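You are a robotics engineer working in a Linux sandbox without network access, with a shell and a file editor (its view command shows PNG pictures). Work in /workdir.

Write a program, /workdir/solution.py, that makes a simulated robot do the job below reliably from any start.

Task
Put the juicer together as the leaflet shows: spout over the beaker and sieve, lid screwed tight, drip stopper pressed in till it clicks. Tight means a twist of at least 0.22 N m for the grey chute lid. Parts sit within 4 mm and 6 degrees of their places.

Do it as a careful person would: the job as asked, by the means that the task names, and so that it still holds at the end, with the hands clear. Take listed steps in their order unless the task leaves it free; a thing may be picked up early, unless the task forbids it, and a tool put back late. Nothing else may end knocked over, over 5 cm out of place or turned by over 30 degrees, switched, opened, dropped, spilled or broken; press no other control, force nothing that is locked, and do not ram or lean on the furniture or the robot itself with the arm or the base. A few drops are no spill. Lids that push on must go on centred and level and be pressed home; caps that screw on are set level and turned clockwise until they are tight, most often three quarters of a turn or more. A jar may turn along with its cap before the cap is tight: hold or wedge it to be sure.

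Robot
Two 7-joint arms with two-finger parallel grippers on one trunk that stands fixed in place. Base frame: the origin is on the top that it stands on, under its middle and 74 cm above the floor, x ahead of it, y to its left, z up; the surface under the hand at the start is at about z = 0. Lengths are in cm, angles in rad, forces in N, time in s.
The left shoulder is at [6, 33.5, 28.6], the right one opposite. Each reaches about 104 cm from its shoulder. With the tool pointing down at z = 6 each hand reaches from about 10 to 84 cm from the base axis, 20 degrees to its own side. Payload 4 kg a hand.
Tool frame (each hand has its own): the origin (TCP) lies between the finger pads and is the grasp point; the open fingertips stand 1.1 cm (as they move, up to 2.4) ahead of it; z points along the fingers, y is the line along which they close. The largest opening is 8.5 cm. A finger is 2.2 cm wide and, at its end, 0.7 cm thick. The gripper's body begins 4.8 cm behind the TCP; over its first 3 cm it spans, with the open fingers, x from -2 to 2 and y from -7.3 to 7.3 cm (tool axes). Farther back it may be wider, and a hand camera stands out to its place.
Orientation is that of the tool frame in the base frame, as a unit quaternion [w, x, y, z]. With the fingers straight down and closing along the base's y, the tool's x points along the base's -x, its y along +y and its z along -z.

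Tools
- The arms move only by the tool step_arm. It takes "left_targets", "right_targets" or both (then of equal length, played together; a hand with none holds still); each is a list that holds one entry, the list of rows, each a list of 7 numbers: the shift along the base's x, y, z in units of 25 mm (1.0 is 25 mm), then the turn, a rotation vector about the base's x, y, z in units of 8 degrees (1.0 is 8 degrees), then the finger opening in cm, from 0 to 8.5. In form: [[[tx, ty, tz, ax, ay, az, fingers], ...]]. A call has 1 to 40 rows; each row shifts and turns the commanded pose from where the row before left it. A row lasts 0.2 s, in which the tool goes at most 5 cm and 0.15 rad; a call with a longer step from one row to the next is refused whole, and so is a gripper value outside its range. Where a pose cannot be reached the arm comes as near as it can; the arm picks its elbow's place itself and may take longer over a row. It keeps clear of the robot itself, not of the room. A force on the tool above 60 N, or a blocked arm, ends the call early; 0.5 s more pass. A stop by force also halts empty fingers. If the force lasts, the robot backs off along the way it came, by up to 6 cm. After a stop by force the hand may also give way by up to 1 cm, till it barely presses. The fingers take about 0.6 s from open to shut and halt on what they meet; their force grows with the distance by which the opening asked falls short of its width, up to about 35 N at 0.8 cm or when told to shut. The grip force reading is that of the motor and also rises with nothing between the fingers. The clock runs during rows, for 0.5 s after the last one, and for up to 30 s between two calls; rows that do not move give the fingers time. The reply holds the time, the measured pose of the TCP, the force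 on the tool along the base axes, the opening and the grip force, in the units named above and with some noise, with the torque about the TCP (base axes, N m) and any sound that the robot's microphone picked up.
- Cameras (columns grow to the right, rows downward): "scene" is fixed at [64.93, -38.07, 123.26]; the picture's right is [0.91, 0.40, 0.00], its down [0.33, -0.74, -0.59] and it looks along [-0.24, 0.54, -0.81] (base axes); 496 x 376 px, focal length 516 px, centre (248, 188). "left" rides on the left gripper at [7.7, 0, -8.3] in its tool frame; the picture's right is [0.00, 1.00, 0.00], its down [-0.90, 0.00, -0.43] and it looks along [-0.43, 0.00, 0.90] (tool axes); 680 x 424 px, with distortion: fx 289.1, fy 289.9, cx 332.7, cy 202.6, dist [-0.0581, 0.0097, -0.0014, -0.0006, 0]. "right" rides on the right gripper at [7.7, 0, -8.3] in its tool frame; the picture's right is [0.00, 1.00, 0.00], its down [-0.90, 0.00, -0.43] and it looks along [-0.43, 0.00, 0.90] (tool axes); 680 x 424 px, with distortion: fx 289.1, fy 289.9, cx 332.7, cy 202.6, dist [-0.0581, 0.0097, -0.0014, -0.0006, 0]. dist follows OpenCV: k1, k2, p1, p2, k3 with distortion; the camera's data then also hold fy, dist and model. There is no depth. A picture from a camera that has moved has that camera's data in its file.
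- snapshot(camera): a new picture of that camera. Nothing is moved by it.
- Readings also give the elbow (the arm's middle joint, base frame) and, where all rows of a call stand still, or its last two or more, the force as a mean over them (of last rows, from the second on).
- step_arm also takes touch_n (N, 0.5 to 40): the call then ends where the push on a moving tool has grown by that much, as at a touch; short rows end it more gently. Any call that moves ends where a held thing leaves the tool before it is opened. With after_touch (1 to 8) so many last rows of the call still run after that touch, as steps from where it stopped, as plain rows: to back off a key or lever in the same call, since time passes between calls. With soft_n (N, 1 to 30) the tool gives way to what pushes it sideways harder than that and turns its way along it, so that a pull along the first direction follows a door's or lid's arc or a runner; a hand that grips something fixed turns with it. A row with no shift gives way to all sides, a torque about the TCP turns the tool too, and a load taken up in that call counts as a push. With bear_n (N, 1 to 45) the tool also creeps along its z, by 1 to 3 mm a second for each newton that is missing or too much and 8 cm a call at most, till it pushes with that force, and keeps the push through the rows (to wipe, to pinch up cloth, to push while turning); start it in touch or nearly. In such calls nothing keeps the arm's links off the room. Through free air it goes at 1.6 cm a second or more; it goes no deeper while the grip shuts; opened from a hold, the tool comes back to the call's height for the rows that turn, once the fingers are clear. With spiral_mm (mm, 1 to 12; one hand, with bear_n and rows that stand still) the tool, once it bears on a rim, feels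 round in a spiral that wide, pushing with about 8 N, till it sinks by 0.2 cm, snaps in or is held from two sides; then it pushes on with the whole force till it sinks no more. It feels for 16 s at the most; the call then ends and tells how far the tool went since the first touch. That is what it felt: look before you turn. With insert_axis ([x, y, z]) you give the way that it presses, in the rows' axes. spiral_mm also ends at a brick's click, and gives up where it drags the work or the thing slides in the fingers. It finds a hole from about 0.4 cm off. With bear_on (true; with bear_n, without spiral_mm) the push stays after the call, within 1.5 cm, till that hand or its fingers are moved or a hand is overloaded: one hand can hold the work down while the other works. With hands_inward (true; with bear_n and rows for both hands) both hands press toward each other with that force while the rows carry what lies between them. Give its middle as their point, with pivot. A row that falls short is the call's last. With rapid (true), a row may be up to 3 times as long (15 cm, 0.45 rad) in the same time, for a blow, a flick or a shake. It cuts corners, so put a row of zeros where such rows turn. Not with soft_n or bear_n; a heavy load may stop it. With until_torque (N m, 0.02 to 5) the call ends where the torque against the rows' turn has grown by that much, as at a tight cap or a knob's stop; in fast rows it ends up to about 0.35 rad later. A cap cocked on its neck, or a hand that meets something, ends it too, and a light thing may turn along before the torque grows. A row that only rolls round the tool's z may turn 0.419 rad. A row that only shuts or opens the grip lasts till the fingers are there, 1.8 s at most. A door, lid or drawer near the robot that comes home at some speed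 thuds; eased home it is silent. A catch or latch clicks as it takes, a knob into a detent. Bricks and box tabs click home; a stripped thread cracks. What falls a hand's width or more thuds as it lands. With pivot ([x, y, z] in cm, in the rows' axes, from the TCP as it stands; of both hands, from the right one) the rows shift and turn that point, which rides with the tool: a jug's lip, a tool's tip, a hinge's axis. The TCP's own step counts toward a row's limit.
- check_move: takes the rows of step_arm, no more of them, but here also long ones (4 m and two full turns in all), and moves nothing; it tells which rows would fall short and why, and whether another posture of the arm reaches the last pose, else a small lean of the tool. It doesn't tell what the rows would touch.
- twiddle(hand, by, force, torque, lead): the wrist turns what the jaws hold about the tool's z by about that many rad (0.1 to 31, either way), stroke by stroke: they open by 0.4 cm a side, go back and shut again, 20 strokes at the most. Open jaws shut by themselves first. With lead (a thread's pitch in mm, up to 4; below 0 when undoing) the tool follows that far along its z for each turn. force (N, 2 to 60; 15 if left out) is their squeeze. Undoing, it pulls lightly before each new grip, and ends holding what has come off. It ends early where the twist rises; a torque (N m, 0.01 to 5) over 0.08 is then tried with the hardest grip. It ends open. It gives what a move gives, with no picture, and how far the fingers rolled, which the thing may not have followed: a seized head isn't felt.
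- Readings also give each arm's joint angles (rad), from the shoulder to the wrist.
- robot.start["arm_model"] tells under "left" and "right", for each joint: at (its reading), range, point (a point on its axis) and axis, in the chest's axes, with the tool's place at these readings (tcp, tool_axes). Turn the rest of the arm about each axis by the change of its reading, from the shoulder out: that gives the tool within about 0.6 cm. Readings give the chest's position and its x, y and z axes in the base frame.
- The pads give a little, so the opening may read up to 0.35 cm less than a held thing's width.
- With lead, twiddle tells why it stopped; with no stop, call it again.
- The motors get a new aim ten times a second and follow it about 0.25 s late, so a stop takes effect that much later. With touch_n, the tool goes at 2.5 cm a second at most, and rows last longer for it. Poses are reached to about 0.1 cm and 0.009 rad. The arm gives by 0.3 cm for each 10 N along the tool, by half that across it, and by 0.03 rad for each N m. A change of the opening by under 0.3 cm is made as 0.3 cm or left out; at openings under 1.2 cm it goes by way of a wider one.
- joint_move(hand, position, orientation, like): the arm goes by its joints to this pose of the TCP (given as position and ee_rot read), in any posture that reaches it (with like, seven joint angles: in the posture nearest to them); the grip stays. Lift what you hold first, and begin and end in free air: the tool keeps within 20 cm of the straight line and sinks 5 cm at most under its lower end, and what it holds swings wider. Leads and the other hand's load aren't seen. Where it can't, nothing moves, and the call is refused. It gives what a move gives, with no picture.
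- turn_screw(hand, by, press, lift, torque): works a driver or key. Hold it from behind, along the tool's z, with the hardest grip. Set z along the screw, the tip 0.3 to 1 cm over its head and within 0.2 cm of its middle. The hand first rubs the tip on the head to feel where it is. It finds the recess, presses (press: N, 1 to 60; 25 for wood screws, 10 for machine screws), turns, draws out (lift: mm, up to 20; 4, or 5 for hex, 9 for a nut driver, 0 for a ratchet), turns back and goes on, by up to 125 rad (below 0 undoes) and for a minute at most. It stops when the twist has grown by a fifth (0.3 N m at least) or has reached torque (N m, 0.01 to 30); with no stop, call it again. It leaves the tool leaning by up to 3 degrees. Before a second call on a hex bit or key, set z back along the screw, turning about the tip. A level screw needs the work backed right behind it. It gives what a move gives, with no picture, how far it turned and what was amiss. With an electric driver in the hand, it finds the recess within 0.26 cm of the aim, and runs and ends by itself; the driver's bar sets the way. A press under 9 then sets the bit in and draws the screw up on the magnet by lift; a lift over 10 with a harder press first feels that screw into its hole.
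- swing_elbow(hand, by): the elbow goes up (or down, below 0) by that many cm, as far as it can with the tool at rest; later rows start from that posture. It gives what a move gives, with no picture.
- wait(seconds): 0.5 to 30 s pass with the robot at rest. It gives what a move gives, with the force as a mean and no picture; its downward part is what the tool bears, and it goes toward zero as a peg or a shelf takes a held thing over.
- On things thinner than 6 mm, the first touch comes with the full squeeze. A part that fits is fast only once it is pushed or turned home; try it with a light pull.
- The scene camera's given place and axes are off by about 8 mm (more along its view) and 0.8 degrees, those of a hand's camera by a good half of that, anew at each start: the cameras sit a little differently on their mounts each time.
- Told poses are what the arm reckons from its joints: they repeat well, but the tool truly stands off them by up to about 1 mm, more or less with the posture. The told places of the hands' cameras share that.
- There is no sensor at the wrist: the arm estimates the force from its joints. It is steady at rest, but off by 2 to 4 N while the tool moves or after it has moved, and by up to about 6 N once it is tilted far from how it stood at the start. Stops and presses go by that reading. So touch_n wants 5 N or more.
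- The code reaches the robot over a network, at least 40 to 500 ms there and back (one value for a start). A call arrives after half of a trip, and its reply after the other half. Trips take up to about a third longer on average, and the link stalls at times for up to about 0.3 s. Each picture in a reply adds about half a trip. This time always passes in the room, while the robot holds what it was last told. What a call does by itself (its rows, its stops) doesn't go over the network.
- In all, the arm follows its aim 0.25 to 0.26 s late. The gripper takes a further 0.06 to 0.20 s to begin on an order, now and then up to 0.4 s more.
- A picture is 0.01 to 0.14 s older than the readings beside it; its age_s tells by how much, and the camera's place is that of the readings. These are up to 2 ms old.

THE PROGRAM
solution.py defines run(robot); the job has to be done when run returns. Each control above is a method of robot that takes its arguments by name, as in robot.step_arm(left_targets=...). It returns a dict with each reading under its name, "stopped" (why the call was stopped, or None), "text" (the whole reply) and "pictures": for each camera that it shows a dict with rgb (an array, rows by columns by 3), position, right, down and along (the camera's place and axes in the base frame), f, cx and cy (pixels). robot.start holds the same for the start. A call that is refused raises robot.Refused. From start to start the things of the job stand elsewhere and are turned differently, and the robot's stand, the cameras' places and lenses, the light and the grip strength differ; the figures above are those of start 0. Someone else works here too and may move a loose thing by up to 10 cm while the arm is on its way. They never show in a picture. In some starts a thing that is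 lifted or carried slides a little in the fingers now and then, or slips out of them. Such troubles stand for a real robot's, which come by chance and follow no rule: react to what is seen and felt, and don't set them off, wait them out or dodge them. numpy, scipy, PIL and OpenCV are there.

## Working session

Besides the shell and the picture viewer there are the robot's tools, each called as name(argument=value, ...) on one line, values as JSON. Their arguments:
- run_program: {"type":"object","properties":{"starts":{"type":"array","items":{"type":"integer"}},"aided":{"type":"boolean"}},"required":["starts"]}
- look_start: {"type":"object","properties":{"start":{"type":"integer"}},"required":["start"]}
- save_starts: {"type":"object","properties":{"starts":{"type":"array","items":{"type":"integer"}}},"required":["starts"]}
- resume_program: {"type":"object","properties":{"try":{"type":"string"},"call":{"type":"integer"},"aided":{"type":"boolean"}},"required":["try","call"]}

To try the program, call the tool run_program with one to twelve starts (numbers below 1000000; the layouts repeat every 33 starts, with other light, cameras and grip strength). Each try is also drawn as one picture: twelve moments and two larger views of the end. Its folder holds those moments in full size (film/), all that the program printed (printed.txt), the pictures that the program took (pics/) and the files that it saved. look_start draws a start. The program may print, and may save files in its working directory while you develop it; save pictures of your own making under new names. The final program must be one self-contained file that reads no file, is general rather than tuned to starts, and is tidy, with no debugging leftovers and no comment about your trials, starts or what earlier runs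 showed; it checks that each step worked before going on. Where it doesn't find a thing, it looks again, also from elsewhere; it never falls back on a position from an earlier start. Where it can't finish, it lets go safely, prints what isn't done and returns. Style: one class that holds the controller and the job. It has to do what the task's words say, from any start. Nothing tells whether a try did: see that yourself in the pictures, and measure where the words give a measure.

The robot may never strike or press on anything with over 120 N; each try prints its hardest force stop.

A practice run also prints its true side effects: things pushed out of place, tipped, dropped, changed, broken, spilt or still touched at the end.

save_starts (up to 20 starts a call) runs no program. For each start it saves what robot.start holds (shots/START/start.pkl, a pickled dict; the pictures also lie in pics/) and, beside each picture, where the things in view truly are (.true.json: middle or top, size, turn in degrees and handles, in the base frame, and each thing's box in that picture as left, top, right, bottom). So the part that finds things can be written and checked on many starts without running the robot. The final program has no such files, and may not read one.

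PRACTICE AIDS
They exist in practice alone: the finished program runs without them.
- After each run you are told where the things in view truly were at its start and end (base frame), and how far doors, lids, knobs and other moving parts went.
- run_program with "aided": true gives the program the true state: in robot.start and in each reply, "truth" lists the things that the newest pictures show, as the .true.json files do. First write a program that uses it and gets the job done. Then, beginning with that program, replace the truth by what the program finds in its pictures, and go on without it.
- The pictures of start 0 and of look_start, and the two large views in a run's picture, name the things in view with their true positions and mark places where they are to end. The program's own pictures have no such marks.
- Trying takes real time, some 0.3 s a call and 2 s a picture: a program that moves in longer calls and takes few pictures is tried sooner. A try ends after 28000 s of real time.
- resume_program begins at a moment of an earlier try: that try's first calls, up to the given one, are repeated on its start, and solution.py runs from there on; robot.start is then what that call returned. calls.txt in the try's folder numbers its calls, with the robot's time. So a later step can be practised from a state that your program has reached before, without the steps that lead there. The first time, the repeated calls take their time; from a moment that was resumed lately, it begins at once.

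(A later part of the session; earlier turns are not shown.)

```bash
cd /workdir && sed -n 420,830p solution.py
```

```text
    for _, frame in sorted(found, key=lambda entry: -entry[0]):
        near = [np.linalg.norm(apply(frame, shape.middle) - apply(other, shape.middle)) < 1.5 for other in best]
        alike = [np.linalg.norm(rotvec(inverse(other) @ frame)) < 0.6 for other in best]
        if len(best) < count and sum(near) < 3 and not np.logical_and(near, alike).any():
            best.append(frame)
    return best


# ---------------------------------------------------------------- the juicer

def ring(inner, outer, low, high):
    return [(inner, low), (outer, low), (outer, high), (inner, high)]


def turned(*loops, step=0.3):
    return make_shape([(0, 0, loop) for loop in loops], step=step)


TUMBLER = turned([(0, 0), (2.58, 0), (2.9, 8.4), (2.69, 8.4), (2.42, 0.4), (0, 0.4)])

# Each shape has its origin in the middle of its foot; the spout and the beaker's ring lie toward -y.
SHAPES = {
    "base": make_shape(
        [(0, 0, [(0, 0), (6, 0), (6, 1.5), (5.65, 9.4), (5.5, 9.8), (5.1, 10), (0.5, 10), (0.5, 14.47),
                 (0.38, 14.6), (0, 14.6)]),
         (0, -10, ring(2.74, 3.14, 0.5, 1.02)), (0, 10, ring(2.74, 3.14, 0.5, 1.02))],
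        [(-3.6, 3.6, 3.12, 3.6, 10, 10.62), (-3.6, 3.6, -3.6, -3.12, 10, 10.62),
         (3.12, 3.6, -3.6, 3.6, 10, 10.62), (-3.6, -3.12, -3.6, 3.6, 10, 10.62)]),
    "beaker": TUMBLER,
    "cup": TUMBLER,
    "sieve": turned([(0, 0), (2.05, 0), (2.35, 1.75), (2.95, 1.75), (2.95, 2.9), (2.65, 2.9), (2.65, 2.08),
                     (2.12, 2.08), (1.85, 0.1), (0, 0.1)]),
    "bowl": make_shape(
        [(0, 0, [(0.555, 0.8), (5.4, 0.8), (5.4, 6), (5.13, 6), (4.99, 5.84), (5, 1.17), (1.1, 1.17), (1.1, 2.2),
                 (0.555, 2.2)]),
         (0, -8.6, ring(0.42, 0.845, 2.4, 3.34))],
        [(-0.97, 0.97, -9.65, -5.2, 1.3, 2.36), (-1.68, 1.68, 5.1, 8.0, 1.3, 3.33),
         (-1.68, 1.68, 8.6, 9.05, 1.3, 3.33), (1.22, 1.68, 8.0, 8.6, 1.3, 3.33), (-1.68, -1.22, 8.0, 8.6, 1.3, 3.33),
         (1.4, 1.68, 9.05, 10, 1.3, 2.9), (-1.68, -1.4, 9.05, 10, 1.3, 2.9)]),
    "gate": make_shape(boxes=[(-1.285, 1.285, -0.57, 0.57, 2.05, 3.55), (-1.13, 1.13, -0.21, 0.21, 0, 2.05)],
                       step=0.2),
    "stopper": turned([(0, 0), (0.38, 0), (0.38, 0.9), (0.85, 0.9), (0.85, 2.15), (0.78, 2.33), (0.6, 2.4), (0, 2.4)],
                      step=0.15),
    "seal": turned([(1.17, 0), (1.8, 0), (1.8, 1.28), (1.26, 1.28), (1.15, 1.15)], step=0.2),
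    "wiper": turned(ring(4.42, 4.88, 4.8, 6), ring(4.42, 4.88, 0, 0.5)),
    "basket": turned([(1.9, 0), (3.25, 0), (4.05, 5), (4.23, 5), (4.24, 7), (3.82, 7), (3.82, 5), (3.03, 0.4),
                      (1.9, 0.3)]),
    "auger": turned([(0, 0), (1.98, 0), (1.98, 0.5), (2.34, 1), (2.34, 1.8), (1.8, 3.2), (1.2, 3.78), (0.8, 3.78),
                     (0.8, 5.66), (0.68, 5.8), (0, 5.8)], step=0.2),
    "lid": turned([(5.55, 0), (5.85, 0), (5.85, 3.6), (2.3, 3.6), (2.3, 8), (1.88, 8), (1.88, 3.3), (5.55, 3.3)]),
    "hopper": turned([(2.45, 0), (2.7, 0), (2.7, 1.5), (4.3, 3.1), (4.3, 4.2), (4.05, 4.2), (4.05, 3.3), (2.42, 1.52),
                      (1.87, 1.5), (1.87, 1.25), (2.45, 1.25)]),
    "pusher": turned([(0, 0), (1.72, 0), (1.72, 4.6), (2.25, 4.6), (2.25, 5), (1.4, 5), (1.4, 8.45), (1.3, 8.7),
                      (1.05, 8.8), (0, 8.8)], step=0.25),
}


def part(host, seat, entry, width, tip, wall=0.0, spins=24, leans=(0,), push=0.4, play=0.25, shown=0.45, spare=None,
         stands=True):
    """A step of the leaflet.

    host, seat: what the part goes on, and where; entry: how far above the seat it first meets the host;
    width, tip: the gripped width and the fingertips' height on the part; wall: the radius of a pinched wall;
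    spins: in how many turns about its axis it is the same; leans: the tool's usual leans, in degrees;
    push: how far below the seat it is aimed; play: how far above the seat it may be let go;
    shown: the share of its outline that must show on the seat; spare: width and tip of a crosswise grip, for when
    it lies; stands: whether it stays upright without a holder.
    """
    return Record(**locals())


LEAFLET = {
    "cup": part("base", (0, 10, 0.58), 0.5, 5.8, 6.9, leans=(0, 10, -10, 20, -20), spare=(5.6, 4.6)),
    "beaker": part("base", (0, -10, 0.58), 0.5, 5.8, 6.9, leans=(0, 10, -10, 20, -20), spare=(5.6, 4.6)),
    "sieve": part("beaker", (0, 0, 6.65), 1.75, 5.9, 1.6, leans=(0, 10, -10, 20, -20)),
    "bowl": part("base", (0, 0, 10), 4.6, 0.52, 3.9, wall=5.14, spins=1),
    "gate": part("bowl", (0, 8.3, 1.6), 1.75, 1.2, 2.2, spins=2, leans=(0, 10, -10), push=0.0, spare=(2.57, 1.9),
                 stands=False),
    "stopper": part("bowl", (0, -8.6, 2.47), 0.9, 1.7, 1.1, push=0.0, play=0.12, shown=0.68, spare=(1.7, 0.75),
                    stands=False),
    "seal": part("bowl", (0, 0, 1.17), 1.0, 3.6, 0.28, leans=(4, -4), play=0.65, shown=0.7),
    "wiper": part("bowl", (0, 0, 1.17), 4.85, 0.6, 5.0, wall=4.58),
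    "basket": part("bowl", (0, 0, 1.17), 6.0, 0.59, 6.1, wall=3.955),
    "auger": part("bowl", (0, 0, 2.45), 2.2, 1.6, 4.1, play=0.8, spare=(4.68, 0.5)),
    "lid": part("bowl", (0, 0, 5.2), 2.0, 4.6, 5.9, play=0.65),
    "hopper": part("lid", (0, 0, 6.75), 1.25, 0.4, 3.3, wall=4.1, play=0.6),
    "pusher": part("hopper", (0, 0, -3.1), 4.6, 2.8, 6.9, play=0.8, spare=(2.8, 5.9)),
}

# Tones, as against the middle tone of the room.
COLOURS = {
    "base": (0.08, -0.07, 0.0), "beaker": (0.72, -0.85, -0.8), "cup": (0.04, 0.08, -1.65), "sieve": (0.05, 0.01, 0.0),
    "bowl": (0.0, 0.04, -0.14), "gate": (0.18, -0.8, -0.2), "stopper": (0.55, -0.6, -0.2), "seal": (0.82, -0.06, -0.4),
    "wiper": (-0.38, -0.45, -0.45), "basket": (0.06, 0.01, -0.8), "auger": (0.39, -0.33, -0.62),
    "lid": (0.01, 0.03, 0.0), "hopper": (0.09, -0.09, 0.18), "pusher": (0.06, 0.01, -1.0),
}

# Glossy walls mirror the board, so that only this much of their outline shows.
CLARITY = {"cup": 0.7, "beaker": 0.9}


# ---------------------------------------------------------------- the arm

DOWN = np.diag([-1.0, 1.0, -1.0])
SHOULDER = np.array([6.0, 33.5, 28.6])
UPPER_ARM, FOREARM, WRIST = 42.1, 31.4, 31.0
LENS, SIGHT = np.array([7.7, 0.0, -8.3]), np.array([-0.43, 0.0, 0.903])
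PARKED = pose((35, -25, 35), DOWN)
BOARD = 0.9
STANDOFF = 11.0
TILES = np.array([(x, y, BOARD) for x in range(11, 52, 6) for y in range(-13, 86, 6)])
SLIDES = np.array([(x, 0, z, 0, pitch, 0) for x in np.arange(-8, 9) * 0.14 for z in np.arange(-8, 9) * 0.14
                   for pitch in np.arange(-5, 6) * 0.05])


def tool_axes(yaw, lean=0.0):
    return turn(UP * math.radians(yaw)) @ turn([0, math.radians(lean), 0]) @ DOWN


def tips_at(point, axes, opening):
    """The tool pose that has the fingertips at the point."""
    return pose(point, axes) @ pose(-UP * fingertip(opening))


def viewpoint(target, distance, yaw, lean):
    """The tool pose from which its camera looks at the target."""
    axes = tool_axes(yaw, lean)
    return pose(np.asarray(target) - axes @ (LENS + distance * SIGHT), axes)


def bearing(point):
    return math.degrees(math.atan2(point[1] - SHOULDER[1], point[0] - SHOULDER[0]))


def posture(tool):
    """With the left elbow up: the wrist's reach, its bend and roll in degrees, and the upper arm's direction."""
    out = apply(tool, -UP * WRIST) - SHOULDER
    reach, side = np.linalg.norm(out), unit(np.cross(UP, out))
    cosine = (reach ** 2 + FOREARM ** 2 - UPPER_ARM ** 2) / (2 * reach * FOREARM)
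    forearm = turn(side * math.acos(np.clip(cosine, -1, 1))) @ unit(out)
    hinge = np.cross(forearm, tool[:3, 2])
    hinge = hinge * math.copysign(1, hinge @ side) + 0.3 * side
    roll = math.degrees(math.atan2(hinge @ tool[:3, 0], hinge @ tool[:3, 1]))
    return Record(reach=reach, bend=math.degrees(math.acos(np.clip(forearm @ tool[:3, 2], -1, 1))),
                  roll=(roll + 25) % 360 - 25, upper_arm=unit(out - FOREARM * forearm))


def arc(start, goal, roll, behind=WRIST):
    """Tool poses that swing the point so far behind the TCP round the shoulder and keep the roll within range."""
    points = np.array([apply(frame, -UP * behind) for frame in (start, goal)])
    yaws = [yaw_of(frame[:3, :3] @ DOWN) for frame in (start, goal)]
    ends = np.array([np.r_[np.linalg.norm((point - SHOULDER)[:2]), bearing(point), point[2], yaw,
                           rotvec(tool_axes(yaw).T @ frame[:3, :3])]
                     for point, yaw, frame in zip(points, yaws, (start, goal))])
    swing = bearing(apply(goal, -UP * WRIST)) - bearing(apply(start, -UP * WRIST))
    rough = yaws[0] + swing + roll - posture(goal).roll
    ends[1, 3] = rough + wrapped(yaws[1] - rough)
    change = ends[1] - ends[0]
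    count = math.ceil(max(0.1, np.linalg.norm((goal - start)[:3, 3]) / 6, abs(change[3]) / 16,
                          np.linalg.norm(change[4:]) / 0.2))
    path = []
    for radius, angle, height, yaw, *lean in np.linspace(*ends, count + 1):
        point = apply(upright((*SHOULDER[:2], 0), angle), (radius, 0, height))
        path.append(pose(point, tool_axes(yaw) @ turn(lean)) @ pose(UP * behind))
    return path


def step_between(frame, other):
    """The shift in cm and the turn in rad from one pose to the other, in the base's axes."""
    return np.r_[(other - frame)[:3, 3], rotvec(other[:3, :3] @ frame[:3, :3].T)]


def apart(frame, other):
    """How far apart two poses are, a tenth of a radian counting as 1 cm."""
    return np.linalg.norm(step_between(frame, other) * (1, 1, 1, 10, 10, 10))


def row_of(step, opening):
    return [float(x) for x in (*step[:3] / 2.5, *np.degrees(step[3:]) / 8, opening)]


def box_gaps(points, boxes):
    """Each point's distance from the nearest box, below 0 inside."""
    beyond = np.maximum(boxes[..., 0] - points[:, None], points[:, None] - boxes[..., 1])
    return (np.linalg.norm(np.maximum(beyond, 0), axis=2) + np.minimum(beyond.max(2), 0)).min(1)


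def strain(tool, opening, obstacles, floor=BOARD):
    """How awkward a pose of the left hand is, by its joints and by the clouds of points that it comes near."""
    arm = posture(tool)
    total = ((arm.roll - 160) / 110) ** 6 + ((arm.roll - 170) / 150) ** 2
    boxes = np.reshape(gripper_boxes(opening) + [(4.5, 10.5, -2.5, 2.5, -12, -6)], (-1, 3, 2))
    corners = apply(tool, np.vstack([boxes[:, (0, 1, 2), corner] for corner in np.ndindex(2, 2, 2)]))
    excesses = ((25.8 - arm.reach) * 2, arm.reach - 68, (arm.bend - 112) / 4,
                13 - np.linalg.norm((apply(tool, (8, 0, -9)) - SHOULDER)[:2]),
                np.minimum(10 - corners[:, 0], 28 - corners[:, 2]).max(),
                (floor + 0.2 - corners[:, 2].min()) * 12)
    total += np.exp(np.minimum(excesses, 20)).sum()
    boxes[:, 2, 0] = -40
    back = inverse(tool)
    for points in obstacles:
        local = apply(back, points)
        local = local[(np.abs(local[:, :2]) < 13).all(1) & (local[:, 2] < 5)]
        if len(local):
            total += 10 * math.exp(-box_gaps(local, boxes).min() / 0.3)
        high = points[points[:, 2] > 20] - SHOULDER
        if len(high):
            along = np.maximum(high @ arm.upper_arm, 0)[:, None] * arm.upper_arm
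            total += 10 * math.exp((7 - np.linalg.norm(high - along, axis=1).min()) / 0.5)
    return total


def holds(name, awkward):
    """The ways to take a part, more of them where it is awkward: the tool's pose in its frame, and a penalty."""
    step = LEAFLET[name]
    places = [(step.width, step.tip, around) for around in (range(0, 360, 90) if step.spins == 1 else (0,))]
    leans, pads = step.leans, [(0.0, 1.1)]
    if awkward:
        places += [(*step.spare, 90)] if step.spare else []
        leans = range(-30, 31, 10) if step.wall else range(-110, 111, 10)
        pads += [] if step.wall else [(0.0, 0.55), (0.55, 0.55), (-0.55, 0.55)]
    for (width, tip, around), lean, (off, deep) in itertools.product(places, leans, pads):
        for side in (0, 180) if step.wall else (0,):
            pivot = upright((0, 0, 0), around) @ pose((0, step.wall, tip + 1.1), tool_axes(side, lean))
            penalty = (lean / (80 if awkward else 20)) ** 2 + lean / 100 * (not awkward) + abs(off) + 1.1 - deep
            yield Record(tool=pivot @ pose((off, 0, deep - fingertip(width))), width=width, penalty=penalty,
                         gap=min(8.5, width + 1.6))


# ---------------------------------------------------------------- the job

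class Setback(Exception):
    """A step went wrong and has to be begun again."""


class Job:
    """Finds the juicer's parts with the left hand's camera and puts them together in the leaflet's order."""

    def __init__(self, robot):
        self.robot = robot
        self.reading = robot.start
        self.jaws = {"left": 8.5, "right": 8.5}
        self.mount = np.zeros(6)                # how the left camera sits off its told place
        self.white = np.zeros(3)                # the middle tone of the room
        self.where, self.homes, self.last_seen = {}, {}, {}
        self.undone = set(SHAPES)
        self.held = self.hold = None            # the part in the fingers, and how it was meant to be taken
        self.grip = self.known_grip = None      # its pose in the tool frame: now, and after its last slide
        self.tried = []                         # tool poses in which a part could not be taken
        self.clicked = False

    # ------------------------------------------------------------ moving

    def tool(self, hand="left"):
        w, x, y, z = self.reading[hand + "_ee_rot"]
        return pose(self.reading[hand + "_position"], Rotation.from_quat([x, y, z, w]).as_matrix())

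    def follow(self, path, hand="left", speed=4.0, jaws=None, rest=0, **options):
        """Moves through the poses at so many cm a row, then stands still for so many rows."""
        if jaws is not None:
            self.jaws[hand] = jaws
        steps = []
        for frame, following in zip([self.tool(hand)] + path, path):
            step = step_between(frame, following)
            count = math.ceil(max(0.1, np.linalg.norm(step[:3]) / speed, np.linalg.norm(step[3:]) / 0.145))
            steps += [step / count] * count
        rows = [row_of(step, self.jaws[hand]) for step in steps + [np.zeros(6)] * rest]
        for first in range(0, len(rows), 40):
            self.reading = self.robot.step_arm(**{hand + "_targets": [rows[first:first + 40]]}, **options)
            stopped = self.reading["stopped"] or ""
            self.clicked |= bool(re.search("heard:.*(snap|click)", self.reading["text"]))
            if self.held:
                self.where[self.held] = self.tool() @ self.grip
                if "left the tool" in stopped or self.reading["left_opening"] < 0.5 * self.hold.width:
                    self.note_fall()
                    raise Setback("it slipped out of the fingers")
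            if "left the tool" in stopped and len(path) <= 1:
                # Nothing was held: the fingertips only came off what they pressed on.
                return self.follow(path, hand, speed, **options)
            if stopped and not options:
                raise Setback("the arm was stopped on its way")
            if stopped:
                return

    def forget(self, name):
        self.undone.add(name)
        if name in self.where:
            self.last_seen[name] = apply(self.where.pop(name), SHAPES[name].middle)

    def note_fall(self):
        """The held part has fallen, and may have knocked over whatever stood free near by."""
        fall, self.held = self.where[self.held], None
        for name in self.undone | ({"cup", "beaker", "sieve"} if "bowl" in self.undone else set()):
            if name in self.where and np.linalg.norm((self.where[name] - fall)[:2, 3]) < 15:
                self.forget(name)

    def rise(self, by, speed=2.0):
        self.follow([shifted(self.tool(), UP * by)], speed=speed)

    def set_jaws(self, opening):
        self.follow([], jaws=opening, rest=1)

    def obstacles(self, but=None):
        return [apply(frame, SHAPES[name].edges[::2, 0]) for name, frame in self.where.items() if name != but]

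    def roll(self):
        return math.degrees(self.reading["left_joint angles"][6]) + 155

    def raise_elbow(self, drift):
        """Brings the elbow back on top if it has drifted aside by so much."""
        side = unit(np.cross(UP, apply(self.tool(), -UP * WRIST) - SHOULDER))
        if abs((self.reading["left_elbow"] - SHOULDER) @ side) > drift:
            self.reading = self.robot.swing_elbow(hand="left", by=30)

    def ease_arm(self):
        """Raises the elbow and unwinds the shoulder, for both drift as the hand goes round."""
        self.raise_elbow(17)
        joints = self.reading["left_joint angles"]
        if (abs(joints[2]) > 1.3 or abs(joints[0]) > 2.4) and not self.held:
            self.rise(max(0.0, 38 - self.tool()[2, 3]))
            like = [-math.radians(bearing(apply(self.tool(), -UP * WRIST))), 0, 0, joints[3], 0, joints[5],
                    math.radians(posture(self.tool()).roll - 155)]
            self.reading = self.robot.joint_move(hand="left", position=self.reading["left_position"],
                                                 orientation=self.reading["left_ee_rot"], like=like)

    def travel(self, goal, jaws=None):
        """Takes the left hand and its load to the goal, over whatever stands on the way."""
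        self.ease_arm()
        # A fallen part is righted about the fingers, lest it swing out over the edge of the top.
        righting = self.held and tilt_of(self.where[self.held]) > 45
        path = arc(self.tool(), goal, self.roll(), 0 if righting else WRIST)
        hand = make_shape(boxes=gripper_boxes(self.jaws["left"]), step=3.0).edges[:, 0]
        if self.held:
            hand = np.vstack([hand, apply(self.grip, SHAPES[self.held].edges[::8, 0])])
        others = np.vstack([points[::3] for points in self.obstacles(self.held)] + [np.zeros((1, 3))])
        ground = BOARD + 9 * (len(self.where) < len(SHAPES))
        floors = []
        for frame in path:
            body = apply(frame, hand)
            near = np.linalg.norm(body[:, None, :2] - others[:, :2], axis=2) < 4.5
            tops = np.maximum(np.where(near, others[:, 2], 0).max(1), ground)
            floors.append(frame[2, 3] + max(0.0, (tops + 2 - body[:, 2]).max()))
        heights = np.minimum(np.maximum.accumulate(floors), np.maximum.accumulate(floors[::-1])[::-1])
        heights = np.maximum(heights, np.maximum(np.r_[heights[1:], 0], np.r_[0, heights[:-1]]))
        for frame, height in zip(path, heights):
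            frame[2, 3] = height
        path.append(goal)
        if max(frame[2, 2] for frame in path) > -0.7:
            # With the hand laid over, the upper arm lies low, and would sweep the juicer if it drifted aside.
            for first in range(0, len(path), 3):
                self.follow(path[first:first + 3], jaws=jaws)
                self.raise_elbow(4)
        else:
            self.follow(path, jaws=jaws)
        if apart(self.tool(), goal) > 1.8:
            raise Setback("the arm fell short")

    def within_reach(self, take, put):
        """Whether the arm can go to a fallen part, and take it from there to where it is put."""
        self.ease_arm()
        there = arc(shifted(self.tool(), UP * 6), take @ pose(-UP * STANDOFF), self.roll())
        onward = arc(shifted(take, UP * 6), shifted(put, UP * 6), posture(take).roll, 0)
        path = [self.tool(), *there[::-3][::-1], take, *onward[::-2][::-1], put]
        rows = [row_of(step_between(*pair), self.jaws["left"]) for pair in zip(path, path[1:])]
        try:
            return "fall short" not in self.robot.check_move(left_targets=[rows])["text"]
        except self.robot.Refused:
            return False

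    # ------------------------------------------------------------ seeing

    def look(self):
        picture = self.robot.snapshot(camera="left")["pictures"]["left"]
        return make_view(picture, self.tool(), min(8.5, self.reading["left_opening"]))

    def look_from(self, tool):
        self.travel(tool, jaws=8.5)
        return self.look()

    def camera(self, view):
        return nudged(view.told, self.mount)

    def blockers(self, but):
        return [(SHAPES[name], frame) for name, frame in self.where.items() if name != but]

    def refine(self, views, name, frame, shift, rise, tilt, spin, spreads=(4, 2.5, 1.5, 1.0, 0.7)):
        """The thing's pose near this one that fits the views best, and the share of its outline found in each."""
        shape, others = SHAPES[name], self.blockers(name)
        middle = pose(apply(frame, shape.middle * UP))
        spin = 1e-4 if shape.is_round and abs(frame[2, 2]) > 0.9 else spin

        def place(x):
            return nudged(middle, x) @ inverse(middle) @ frame

        x, shares = fit(lambda x: [(view, self.camera(view), shape, place(x), others) for view in views],
                        (shift, shift, rise, tilt, tilt, spin), spreads)
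        return place(x), shares / CLARITY.get(name, 1.0)

    def colours_on(self, view, name, frame, points):
        """The tones at those of a thing's points that the view shows."""
        camera, points = self.camera(view), apply(frame, points)
        pixels = project(view, apply(inverse(camera), points))
        shown = within(view, pixels) & unhidden(points, camera[:3, 3], [(view.hand, view.tool)] + self.blockers(name))
        return tones(sample(view.smooth, pixels[None])[0][shown]) - self.white if shown.any() else np.zeros((0, 3))

    def evidence(self, views, name, frame, shares):
        """From 0 to 1, how well outline and colour bear out that the thing is there."""
        total, weight = 0.0, 0.1
        for view, share in zip(views, shares):
            points = surface(SHAPES[name], apply(inverse(frame), self.camera(view)[:3, 3]))
            alike = likeness(self.colours_on(view, name, frame, points), COLOURS[name])
```

```bash
cd /workdir && sed -n 830,1261p solution.py
```

```text
            alike = likeness(self.colours_on(view, name, frame, points), COLOURS[name])
            if len(alike):
                total += len(alike) / len(points) * share * min(1.0, np.sort(alike)[len(alike) // 3:].mean() / 0.55)
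                weight += len(alike) / len(points)
        return total / weight

    def guesses(self, views, name, poses, centres, rise=0.4, tilt=1e-4):
        """The likeliest poses of a thing, each with its evidence; in doubt, it is upright."""
        balanced = [(view, self.camera(view), tones(view.smooth) - self.white) for view in views]
        found = []
        for frame in candidates(balanced, SHAPES[name], COLOURS[name], poses, centres, 0.375):
            frame, shares = self.refine(views, name, frame, 1.0, rise, max(tilt, 0.04 * (tilt_of(frame) > 6)), 0.2,
                                        (3, 2, 1.2))
            found.append((self.evidence(views, name, frame, shares) * (1 - (tilt_of(frame) / 360) ** 2), name, frame))
        return found

    def accept(self, guesses, least=0.27):
        """Believes the guesses with enough evidence, the best first, unless their place is taken."""
        for score, name, frame in sorted(guesses, key=lambda guess: -guess[0]):
            if score < least or name in self.where:
                continue
            hosted = name in self.homes and LEAFLET[name].host in self.where and self.is_over_seat(name, frame)
            if hosted or not any(overlap((SHAPES[name], frame), other) for other in self.blockers(name)):
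                self.where[name] = frame
                self.homes.setdefault(name, frame)

    def survey(self, attempt):
        """Pictures of the whole work top, from other places at each attempt."""
        ahead, yaw, lean = ((27, 180, 16), (36, -135, 10), (32, 135, 10))[attempt % 3]
        return [self.look_from(viewpoint((ahead, y, 0), 44, yaw, lean)) for y in (65, 35, 5)]

    def find_base(self, views):
        """Finds the base and, by the orange ring, its beaker side."""
        self.accept(self.guesses(views, "base", [upright((0, 0, 0), yaw) for yaw in range(0, 180, 20)], TILES))
        if "base" not in self.where:
            raise Setback("it is not to be seen")
        rim = [apply(upright((0, -10, 1.02), angle), (2.94, 0, 0)) for angle in range(0, 360, 10)]

        def orange(frame):
            seen = np.vstack([self.colours_on(view, "base", frame, rim) for view in views])
            return (seen[:, 0] - seen[:, 1]).sum() / (len(seen) + 10)

        self.where["base"] = max((self.where["base"] @ upright((0, 0, 0), yaw) for yaw in (0, 180)), key=orange)

    def calibrate(self):
        """Looks at the base from five sides, to learn both its pose and how the camera sits on the hand."""
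        base = self.where["base"]
        top = apply(base, (0, 0, 10))
        views = [self.look_from(viewpoint(top, distance, bearing(top) - roll, lean)) for distance, roll, lean in
                 ((25, 265, -5), (22, 185, -35), (32, 185, -5), (24, 115, -5), (24, 50, 30))]

        def place(x):
            return nudged(base, np.r_[x[6:9], 0, 0, x[9]])

        x, shares = fit(lambda x: [(view, nudged(view.told, x[:6]), SHAPES["base"], place(x), []) for view in views],
                        [0.4] * 3 + [0.01] * 3 + [1, 1, 1, 0.05], (8, 6, 4, 2.5, 1.5, 1, 0.7, 0.7))
        if shares.min() < 0.5:
            raise Setback("it does not look the same from all sides")
        self.mount, self.where["base"] = x[:6], place(x)

    def take_stock(self, attempt):
        self.follow([PARKED], "right")
        views = self.survey(attempt)
        self.white = np.median(np.vstack([tones(view.smooth)[~blind(view)] for view in views]), 0)
        self.where, self.homes = {}, {}
        self.find_base(views)
        self.calibrate()
        self.accept([guess for name in LEAFLET
                     for guess in self.guesses(views, name, standing_poses(SHAPES[name]), TILES, 0.1)])

    def look_round(self, point):
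        """Pictures of a place from three sides."""
        views, others = [], self.obstacles()
        for roll in sorted((70, 160, 250), reverse=self.roll() > 160):
            tools = [viewpoint(point, distance, bearing(point) - roll, lean)
                     for distance in (30, 35, 41, 48) for lean in (0, 12)]
            clear = [tool for tool in tools if strain(shifted(tool, -3 * UP), 8.5, others) < 3]
            views += [self.look_from(tool) for tool in clear[:1]]
        return views

    def find(self, name, attempt):
        """Looks for a part, standing or fallen: round where it was last seen, on its seat, then everywhere."""
        shape, found = SHAPES[name], []
        if name in self.last_seen:
            point = self.last_seen[name] * (1, 1, 0) + UP * BOARD
            seat = self.seat(name) if LEAFLET[name].host in self.where else None
            near_seat = seat is not None and np.linalg.norm((point - seat[:3, 3])[:2]) < 7
            views = self.look_round(seat[:3, 3] if near_seat else point)
            found += self.guesses(views, name, resting_poses(shape), TILES[np.linalg.norm(TILES - point, axis=1) < 15])
            if near_seat:
                poses = [pose((0, 0, 0), seat[:3, :3]) @ frame for frame in cocked_poses(shape)]
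                levels = seat[:3, 3] + np.arange(0, LEAFLET[name].entry + 1, 0.7)[:, None] * UP
                found += self.guesses(views, name, poses, levels, tilt=0.12)
            self.accept(found, 0.55)
        if name not in self.where:
            self.accept(found + self.guesses(self.survey(attempt), name, resting_poses(shape), TILES))

    def confirm(self, name, views):
        """Makes sure that the part still is where it was seen, and measures it from near by."""
        frame, rise = self.where[name], 0.15
        over_board = (frame - self.where["base"])[2, 3]
        if tilt_of(frame) < 1 and abs(over_board) < 0.25 and name != "stopper":
            frame, rise = shifted(frame, -UP * over_board), 0.05
        frame, shares = self.refine(views, name, frame, 1.0, rise, 0.04 if tilt_of(frame) > 1 else 1e-4, 0.1)
        if shares.min() < 0.42 or self.evidence(views, name, frame, shares) < 0.33:
            raise Setback("it is no longer where it was")
        self.where[name] = frame

    def sense_grip(self, fresh=False):
        """Looks how the held part lies in the fingers now; unless freshly taken, it may have slid or swung."""
        view, name = self.look(), self.held
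        shape, camera, others = SHAPES[name], self.camera(view), self.blockers(name)
        pads = pose(UP * (fingertip(self.hold.width) - 0.8))
        curve = np.array([0, 0, 0, 0, 0, 1 / self.known_grip[1, 3] if LEAFLET[name].wall else 0])

        def grip(x):
            return nudged(pads, x + x[0] * curve) @ inverse(pads) @ self.known_grip

        def scene(x):
            return [(view, camera, shape, view.tool @ grip(x), others)]

        best, (share,) = fit(scene, (0.1, 0.08, 0.04, 0.005, 0.007, 0.01))
        moved, start = fresh, best
        if not fresh:
            scores = match(view, camera, shape, view.tool @ np.array([grip(x) for x in SLIDES]))
            for pitch, margin in ((0.007, 0.09), (0.1, 0.15)):
                rough = SLIDES[np.argmax(scores * (np.abs(SLIDES[:, 4]) < 3 * pitch))]
                fits = [fit(scene, (0.5, 0.1, 0.5, 0.015, pitch, 0.02), start=x) for x in (start, rough)]
                slid, (better,) = max(fits, key=lambda result: result[1])
                if better > share + margin and np.abs(slid[:3]).max() < 1.5:
                    best, share, moved = slid, better, True
        self.grip = grip(best)
        self.where[name] = view.tool @ self.grip
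        if moved:
            self.known_grip = self.grip
        return view

    def seat(self, name):
        return self.where[LEAFLET[name].host] @ pose(LEAFLET[name].seat)

    def above_seat(self, name):
        return (self.where[name] - self.seat(name))[2, 3]

    def is_over_seat(self, name, frame):
        """Whether a part in this pose would rest on its host, rather than beside it or sunk into it."""
        offset = apply(frame, SHAPES[name].middle) - apply(self.seat(name), SHAPES[name].middle)
        return np.linalg.norm(offset[:2]) < 4 and -0.3 < offset[2] < LEAFLET[name].entry + 3

    def is_seated(self, name, play):
        error = inverse(self.seat(name)) @ self.where[name]
        period = 360 / LEAFLET[name].spins
        twist = 0 if SHAPES[name].is_round else (yaw_of(error) + period / 2) % period - period / 2
        return np.linalg.norm(error[:2, 3]) < 0.45 and error[2, 3] < play and max(tilt_of(error), abs(twist)) < 5.5

    def check(self, name, tool, play):
        """Looks from this pose whether the part is on its seat, or at most so far above it."""
        if apart(self.tool(), tool) > 3:
            self.travel(tool)
        views, expected = [self.look()], shifted(self.where[name], -UP * self.above_seat(name))
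        frame, (share,) = self.refine(views, name, expected, 0.3, 0.15, 0.02, 0.05)
        loose, (better,) = self.refine(views, name, self.where[name], 0.5, 0.5, 0.12, 0.1)
        if better > share + 0.1 and self.is_over_seat(name, loose):
            frame, share = loose, better
        self.where[name] = frame
        if share < (0.45 if self.clicked else LEAFLET[name].shown) or not self.is_seated(name, play):
            raise Setback("it does not sit right")

    # ------------------------------------------------------------ handling

    def plan(self, name, target, awkward=False):
        """The easiest way to bring the part to the target: its pose and the target's, as spun, and the hold."""
        others, awkward = self.obstacles(name), awkward or tilt_of(self.where[name]) > 6
        spins = [upright((0, 0, 0), yaw) for yaw in np.arange(LEAFLET[name].spins) * 360 / LEAFLET[name].spins]

        def cost_of(tool, opening, floor):
            if abs(tool[2, 1]) > 0.4 or tool[2, 2] > -0.3:
                return np.inf
            failures = sum(apart(tool, other) < 3 for other in self.tried)
            return strain(tool, opening, others, floor) + (tool[2, 1] / 0.15) ** 2 + 6 * failures

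        def easiest(frame, hold, opening):
            floor = BOARD * (apply(frame, SHAPES[name].edges[:, 0])[:, 2].min() > BOARD / 2)
            costs = [cost_of(frame @ spin @ hold.tool, opening, floor) for spin in spins]
            return min(costs), frame @ spins[np.argmin(costs)]

        plans = []
        for hold in holds(name, awkward):
            take, start = easiest(self.where[name], hold, hold.gap)
            take += awkward * strain(start @ hold.tool @ pose(-UP * STANDOFF), hold.gap, [])
            if take < 60:
                put, end = easiest(target, hold, hold.width + 0.8)
                plans.append((take + put + hold.penalty, start, end, hold))
        for cost, start, end, hold in sorted(plans, key=lambda entry: entry[0])[:12]:
            if cost < 80 and (not awkward or self.within_reach(start @ hold.tool, end @ hold.tool)):
                return start, end, hold
        raise Setback("the hand cannot get at it")

    def fetch(self, name, hold):
        """Looks at the part twice on the way in, and grips it."""
        points = apply(inverse(hold.tool), SHAPES[name].edges[:, 0])
        clear = fingertip(hold.width) - points[np.abs(points[:, 0]) < 3, 2].min() + 1

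        def short(by):
            return self.where[name] @ hold.tool @ pose(-UP * by)

        self.tried.append(short(0))
        self.travel(short(STANDOFF), jaws=hold.gap)
        views = [self.look()]
        self.confirm(name, views)
        self.follow([short(clear)], speed=2.5)
        views.append(self.look())
        self.confirm(name, views)
        self.follow([short(clear - 0.3), short(0)], speed=0.5, touch_n=8)
        if np.linalg.norm((self.tool() - short(0))[:3, 3]) > 0.45:
            raise Setback("something is in the way of the fingers")
        self.set_jaws(hold.width - 0.4 if name == "seal" else 0)
        squash = hold.width - self.reading["left_opening"]
        if not -0.3 < squash < (1.7 if name == "seal" else 0.55 * min(1.0, hold.width)):
            self.set_jaws(hold.gap)
            raise Setback("the fingers missed it")
        self.held, self.hold, self.tried = name, hold, []
        self.grip = self.known_grip = inverse(self.tool()) @ self.where[name]
        self.grip[1, 3] = inverse(hold.tool)[1, 3]
        self.sense_grip(fresh=True)

    def carrying(self, frame, height):
        """The tool pose that has the held part so far above this pose."""
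        return shifted(frame, UP * height) @ inverse(self.grip)

    def insert(self, name, spin):
        """Lines the held part up over its seat by eye and lowers it, feeling round for the way in if it must."""
        step, seat = LEAFLET[name], self.seat(name) @ spin
        hover = step.entry + 0.9
        self.rise(3, speed=1)
        self.travel(self.carrying(seat, 4.4 if name == "seal" else hover))
        if name == "seal":
            # It squashes in a firm grip, so it gets one only when it is round the shaft.
            self.sense_grip()
            self.follow([self.carrying(seat, 4.2), self.carrying(seat, hover)], speed=0.4, touch_n=7)
            self.set_jaws(0)
        self.clicked = False
        for _ in range(6):
            view = self.sense_grip()
            host, (share,) = self.refine([view], step.host, self.where[step.host], 0.1, 0.01, 0.001,
                                         0.01 if step.host == "bowl" else 0.001, (2.5, 1.5, 1, 0.7))
            seat = (host if share > 0.45 else self.where[step.host]) @ pose(step.seat) @ spin
            error = step_between(self.tool(), self.carrying(seat, hover))
            if np.linalg.norm(error[:3]) > 0.35 or np.linalg.norm(error[3:]) > 0.03:
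                self.follow([self.carrying(seat, hover)], speed=0.5, touch_n=7)
                continue
            self.follow([self.carrying(seat, hover), self.carrying(seat, -step.push)], speed=0.3, touch_n=7)
            if self.above_seat(name) > step.play:
                self.follow([], rest=2, bear_n=10, spiral_mm=3, insert_axis=[0, 0, -1])
            self.sense_grip()
            if self.above_seat(name) < -step.push - 0.15:
                # The bowl has rocked under the push, and would toss the part if it fell back.
                self.follow([self.carrying(seat, -step.push)], speed=0.15)
            if self.above_seat(name) <= step.play:
                return
            self.follow([self.carrying(seat, hover)], speed=1.5)
        raise Setback("it does not go in")

    def release(self):
        self.held = None
        self.set_jaws(min(8.5, max(0.6, self.hold.width - 0.1, self.reading["left_opening"]) + 0.8))

    def put_down(self, target):
        self.rise(3, speed=1)
        self.travel(self.carrying(target, 3))
        self.sense_grip()
        self.follow([self.carrying(target, 2), self.carrying(target, -0.5)], speed=0.3, touch_n=6)
        self.where[self.held] = target
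        self.release()
        self.rise(7)

    def move_to(self, name, target):
        self.where[name], target, hold = self.plan(name, target, awkward=True)
        self.fetch(name, hold)
        self.put_down(target)

    def set_aside(self, name):
        """Brings a part that is hard to get at into the open; if it lies, with its top outward, as suits the hand."""
        frame, target = self.where[name], self.homes[name]
        if tilt_of(frame) > 45:
            place = self.homes[name if LEAFLET[name].stands else "bowl"][:3, 3]
            yaw = bearing(place) - math.degrees(math.atan2(frame[1, 2], frame[0, 2]))
            target = upright(place * (1, 1, 0), yaw) @ shifted(frame, -apply(frame, SHAPES[name].middle) * (1, 1, 0))
        self.move_to(name, target)

    def level_seal(self):
        """Levels a seal that is cocked on the hub right there; pulled off, it would take the bowl along."""
        self.where["seal"], _, hold = self.plan("seal", self.seat("seal"))
        self.fetch("seal", hold)
        self.held = None
        level = self.seat("seal") @ upright((0, 0, 0), yaw_of(inverse(self.seat("seal")) @ self.where["seal"]))
        self.set_jaws(0)
        self.follow([self.carrying(level, LEAFLET["seal"].entry + 0.1)], speed=0.15, touch_n=25)
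        self.follow([self.carrying(level, 0)], speed=0.2, touch_n=12)
        self.release()
        self.rise(7)

    def press_seal(self, axes):
        """Presses the seal down with a fingertip on either side of the hub."""
        home = tips_at(apply(self.seat("seal"), UP * SHAPES["seal"].top), axes, 2.3)
        self.travel(shifted(home, UP * 6), jaws=2.3)
        self.follow([shifted(home, UP * 2), shifted(home, -UP * 0.3)], speed=0.4, touch_n=6)
        for force in (15, 45):
            self.follow([], rest=5, bear_n=force)
        self.rise(7)

    def press_stopper(self):
        """The left hand holds the bowl down by its far wall, lest it tip, while the right one presses."""
        bowl = self.where["bowl"]
        far = bowl @ upright((0, 0, 0), -20)
        pinch = far @ tips_at((0, LEAFLET["bowl"].wall, 4.6), tool_axes(180), 0.5)
        home = bowl @ tips_at(LEAFLET["stopper"].seat + UP * SHAPES["stopper"].top, tool_axes(70), 0)
        aside = shifted(home, bowl[:3, :3] @ (4, -18, 12))
        self.travel(shifted(pinch, UP * 3), jaws=1.6)
        self.follow([pinch], speed=0.5, touch_n=8)
        self.set_jaws(0)
        if self.reading["left_opening"] < 0.25:
            raise Setback("the fingers missed the bowl's wall")
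        self.follow([], rest=4, bear_n=18, bear_on=True)
        try:
            self.follow([aside, shifted(home, UP * 3)], "right", jaws=0)
            self.follow([shifted(home, -UP * 0.3)], "right", speed=0.3, touch_n=6)
            for force in (20, 33, 45):
                if not self.clicked:
                    self.follow([], "right", rest=6, bear_n=force)
            if not self.clicked:
                self.follow([shifted(self.tool("right"), -UP * 1.35)], "right", speed=0.15, rest=4)
        finally:
            self.follow([shifted(home, UP * 6), aside, PARKED], "right")
        self.set_jaws(1.6)
        self.rise(4)
        if not self.clicked:
            raise Setback("it does not click")

    def screw_lid(self, taking):
        """Turns the lid clockwise by its chute until the twist is well above what counts as tight."""
        self.follow([taking], speed=1, jaws=LEAFLET["lid"].width + 1.6, touch_n=8)
        self.reading = self.robot.twiddle(hand="left", by=12, force=30, torque=0.32, lead=4)
        self.jaws["left"] = self.reading["left_opening"]
        tight = "torque asked for" in (self.reading["stopped"] or "")
        self.rise(7)
        if not tight:
            raise Setback("it is not tight")

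    # ------------------------------------------------------------ the steps

    def put_on(self, name, attempt):
        step = LEAFLET[name]
        for other in LEAFLET:
            if other not in self.where:
                self.find(other, attempt)
        if name not in self.where:
            raise Setback("it is not to be seen")
        if name == "seal" and np.linalg.norm((self.where[name] - self.seat(name))[:2, 3]) < 1:
            if tilt_of(self.where[name]) > 6:
                self.level_seal()
            self.where[name] = self.seat(name)
        if not self.succeeds(name, self.plan, name, self.seat(name)):
            self.set_aside(name)
        if step.stands and tilt_of(self.where[name]) > 6:
            self.move_to(name, self.homes[name])
        self.where[name], end, hold = self.plan(name, self.seat(name))
        above = shifted(end @ hold.tool, UP * 7)
        if not self.is_seated(name, step.play + 0.3):
            self.fetch(name, hold)
            self.insert(name, inverse(self.seat(name)) @ end)
            self.release()
            self.rise(7)
            self.check(name, above, step.play + 0.3)
        error = inverse(self.seat(name)) @ self.where[name]
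        self.where[name] = self.seat(name) @ upright(error[:3, 3] * (0.5, 0.5, 0), yaw_of(error))
        if name == "seal":
            self.press_seal(above[:3, :3])
        elif name == "stopper" and not self.clicked:
            self.press_stopper()
        elif name == "lid":
            self.screw_lid(shifted(end @ hold.tool, UP * 0.45))
        else:
            return
        self.check(name, above, 0.35)

    def clear_hand(self, go_home):
        """Gets the left hand empty and up out of the way; its load goes home, or else onto what is below."""
        if self.held and go_home:
            home, others = self.homes[self.held], self.obstacles(self.held)
            spins = np.arange(LEAFLET[self.held].spins) * 360 / LEAFLET[self.held].spins
            self.put_down(min((home @ upright((0, 0, 0), yaw) for yaw in spins),
                              key=lambda frame: strain(self.carrying(frame, 0), self.hold.gap, others)))
        elif self.held:
            self.follow([shifted(self.tool(), -UP * self.tool()[2, 3])], speed=0.5, touch_n=6)
            self.release()
        self.set_jaws(min(8.5, max(self.jaws["left"], self.reading["left_opening"] + 0.8, 1.4)))
        self.rise(min(8.0, max(0.0, 36 - self.tool()[2, 3])))

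    def succeeds(self, what, action, *arguments):
        try:
            action(*arguments)
            return True
        except (Setback, self.robot.Refused) as why:
            print(f"{what}: {why}")
            return False

    def get_clear(self):
        for go_home in (True, True, False):
            if self.succeeds("hand", self.clear_hand, go_home):
                return

    def run(self):
        order, setbacks = ["base", *LEAFLET], dict.fromkeys(SHAPES, 0)
        while self.undone and not self.held and max(setbacks.values()) < 7:
            name = min(self.undone, key=order.index)
            if self.succeeds(name, self.take_stock if name == "base" else partial(self.put_on, name), setbacks[name]):
                self.undone.remove(name)
                print(f"{name}: in place")
            else:
                setbacks[name] += 1
                self.get_clear()
                self.forget(name)
                if name == "pusher":
                    # The hopper lies loose on the chute, and may have been cocked meanwhile.
                    self.forget("hopper")
        self.get_clear()
        left = [name for name in LEAFLET if name in self.undone]
        print("Not done: " + ", ".join(left) if left else "The juicer is put together.")


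def run(robot):
    Job(robot).run()
```

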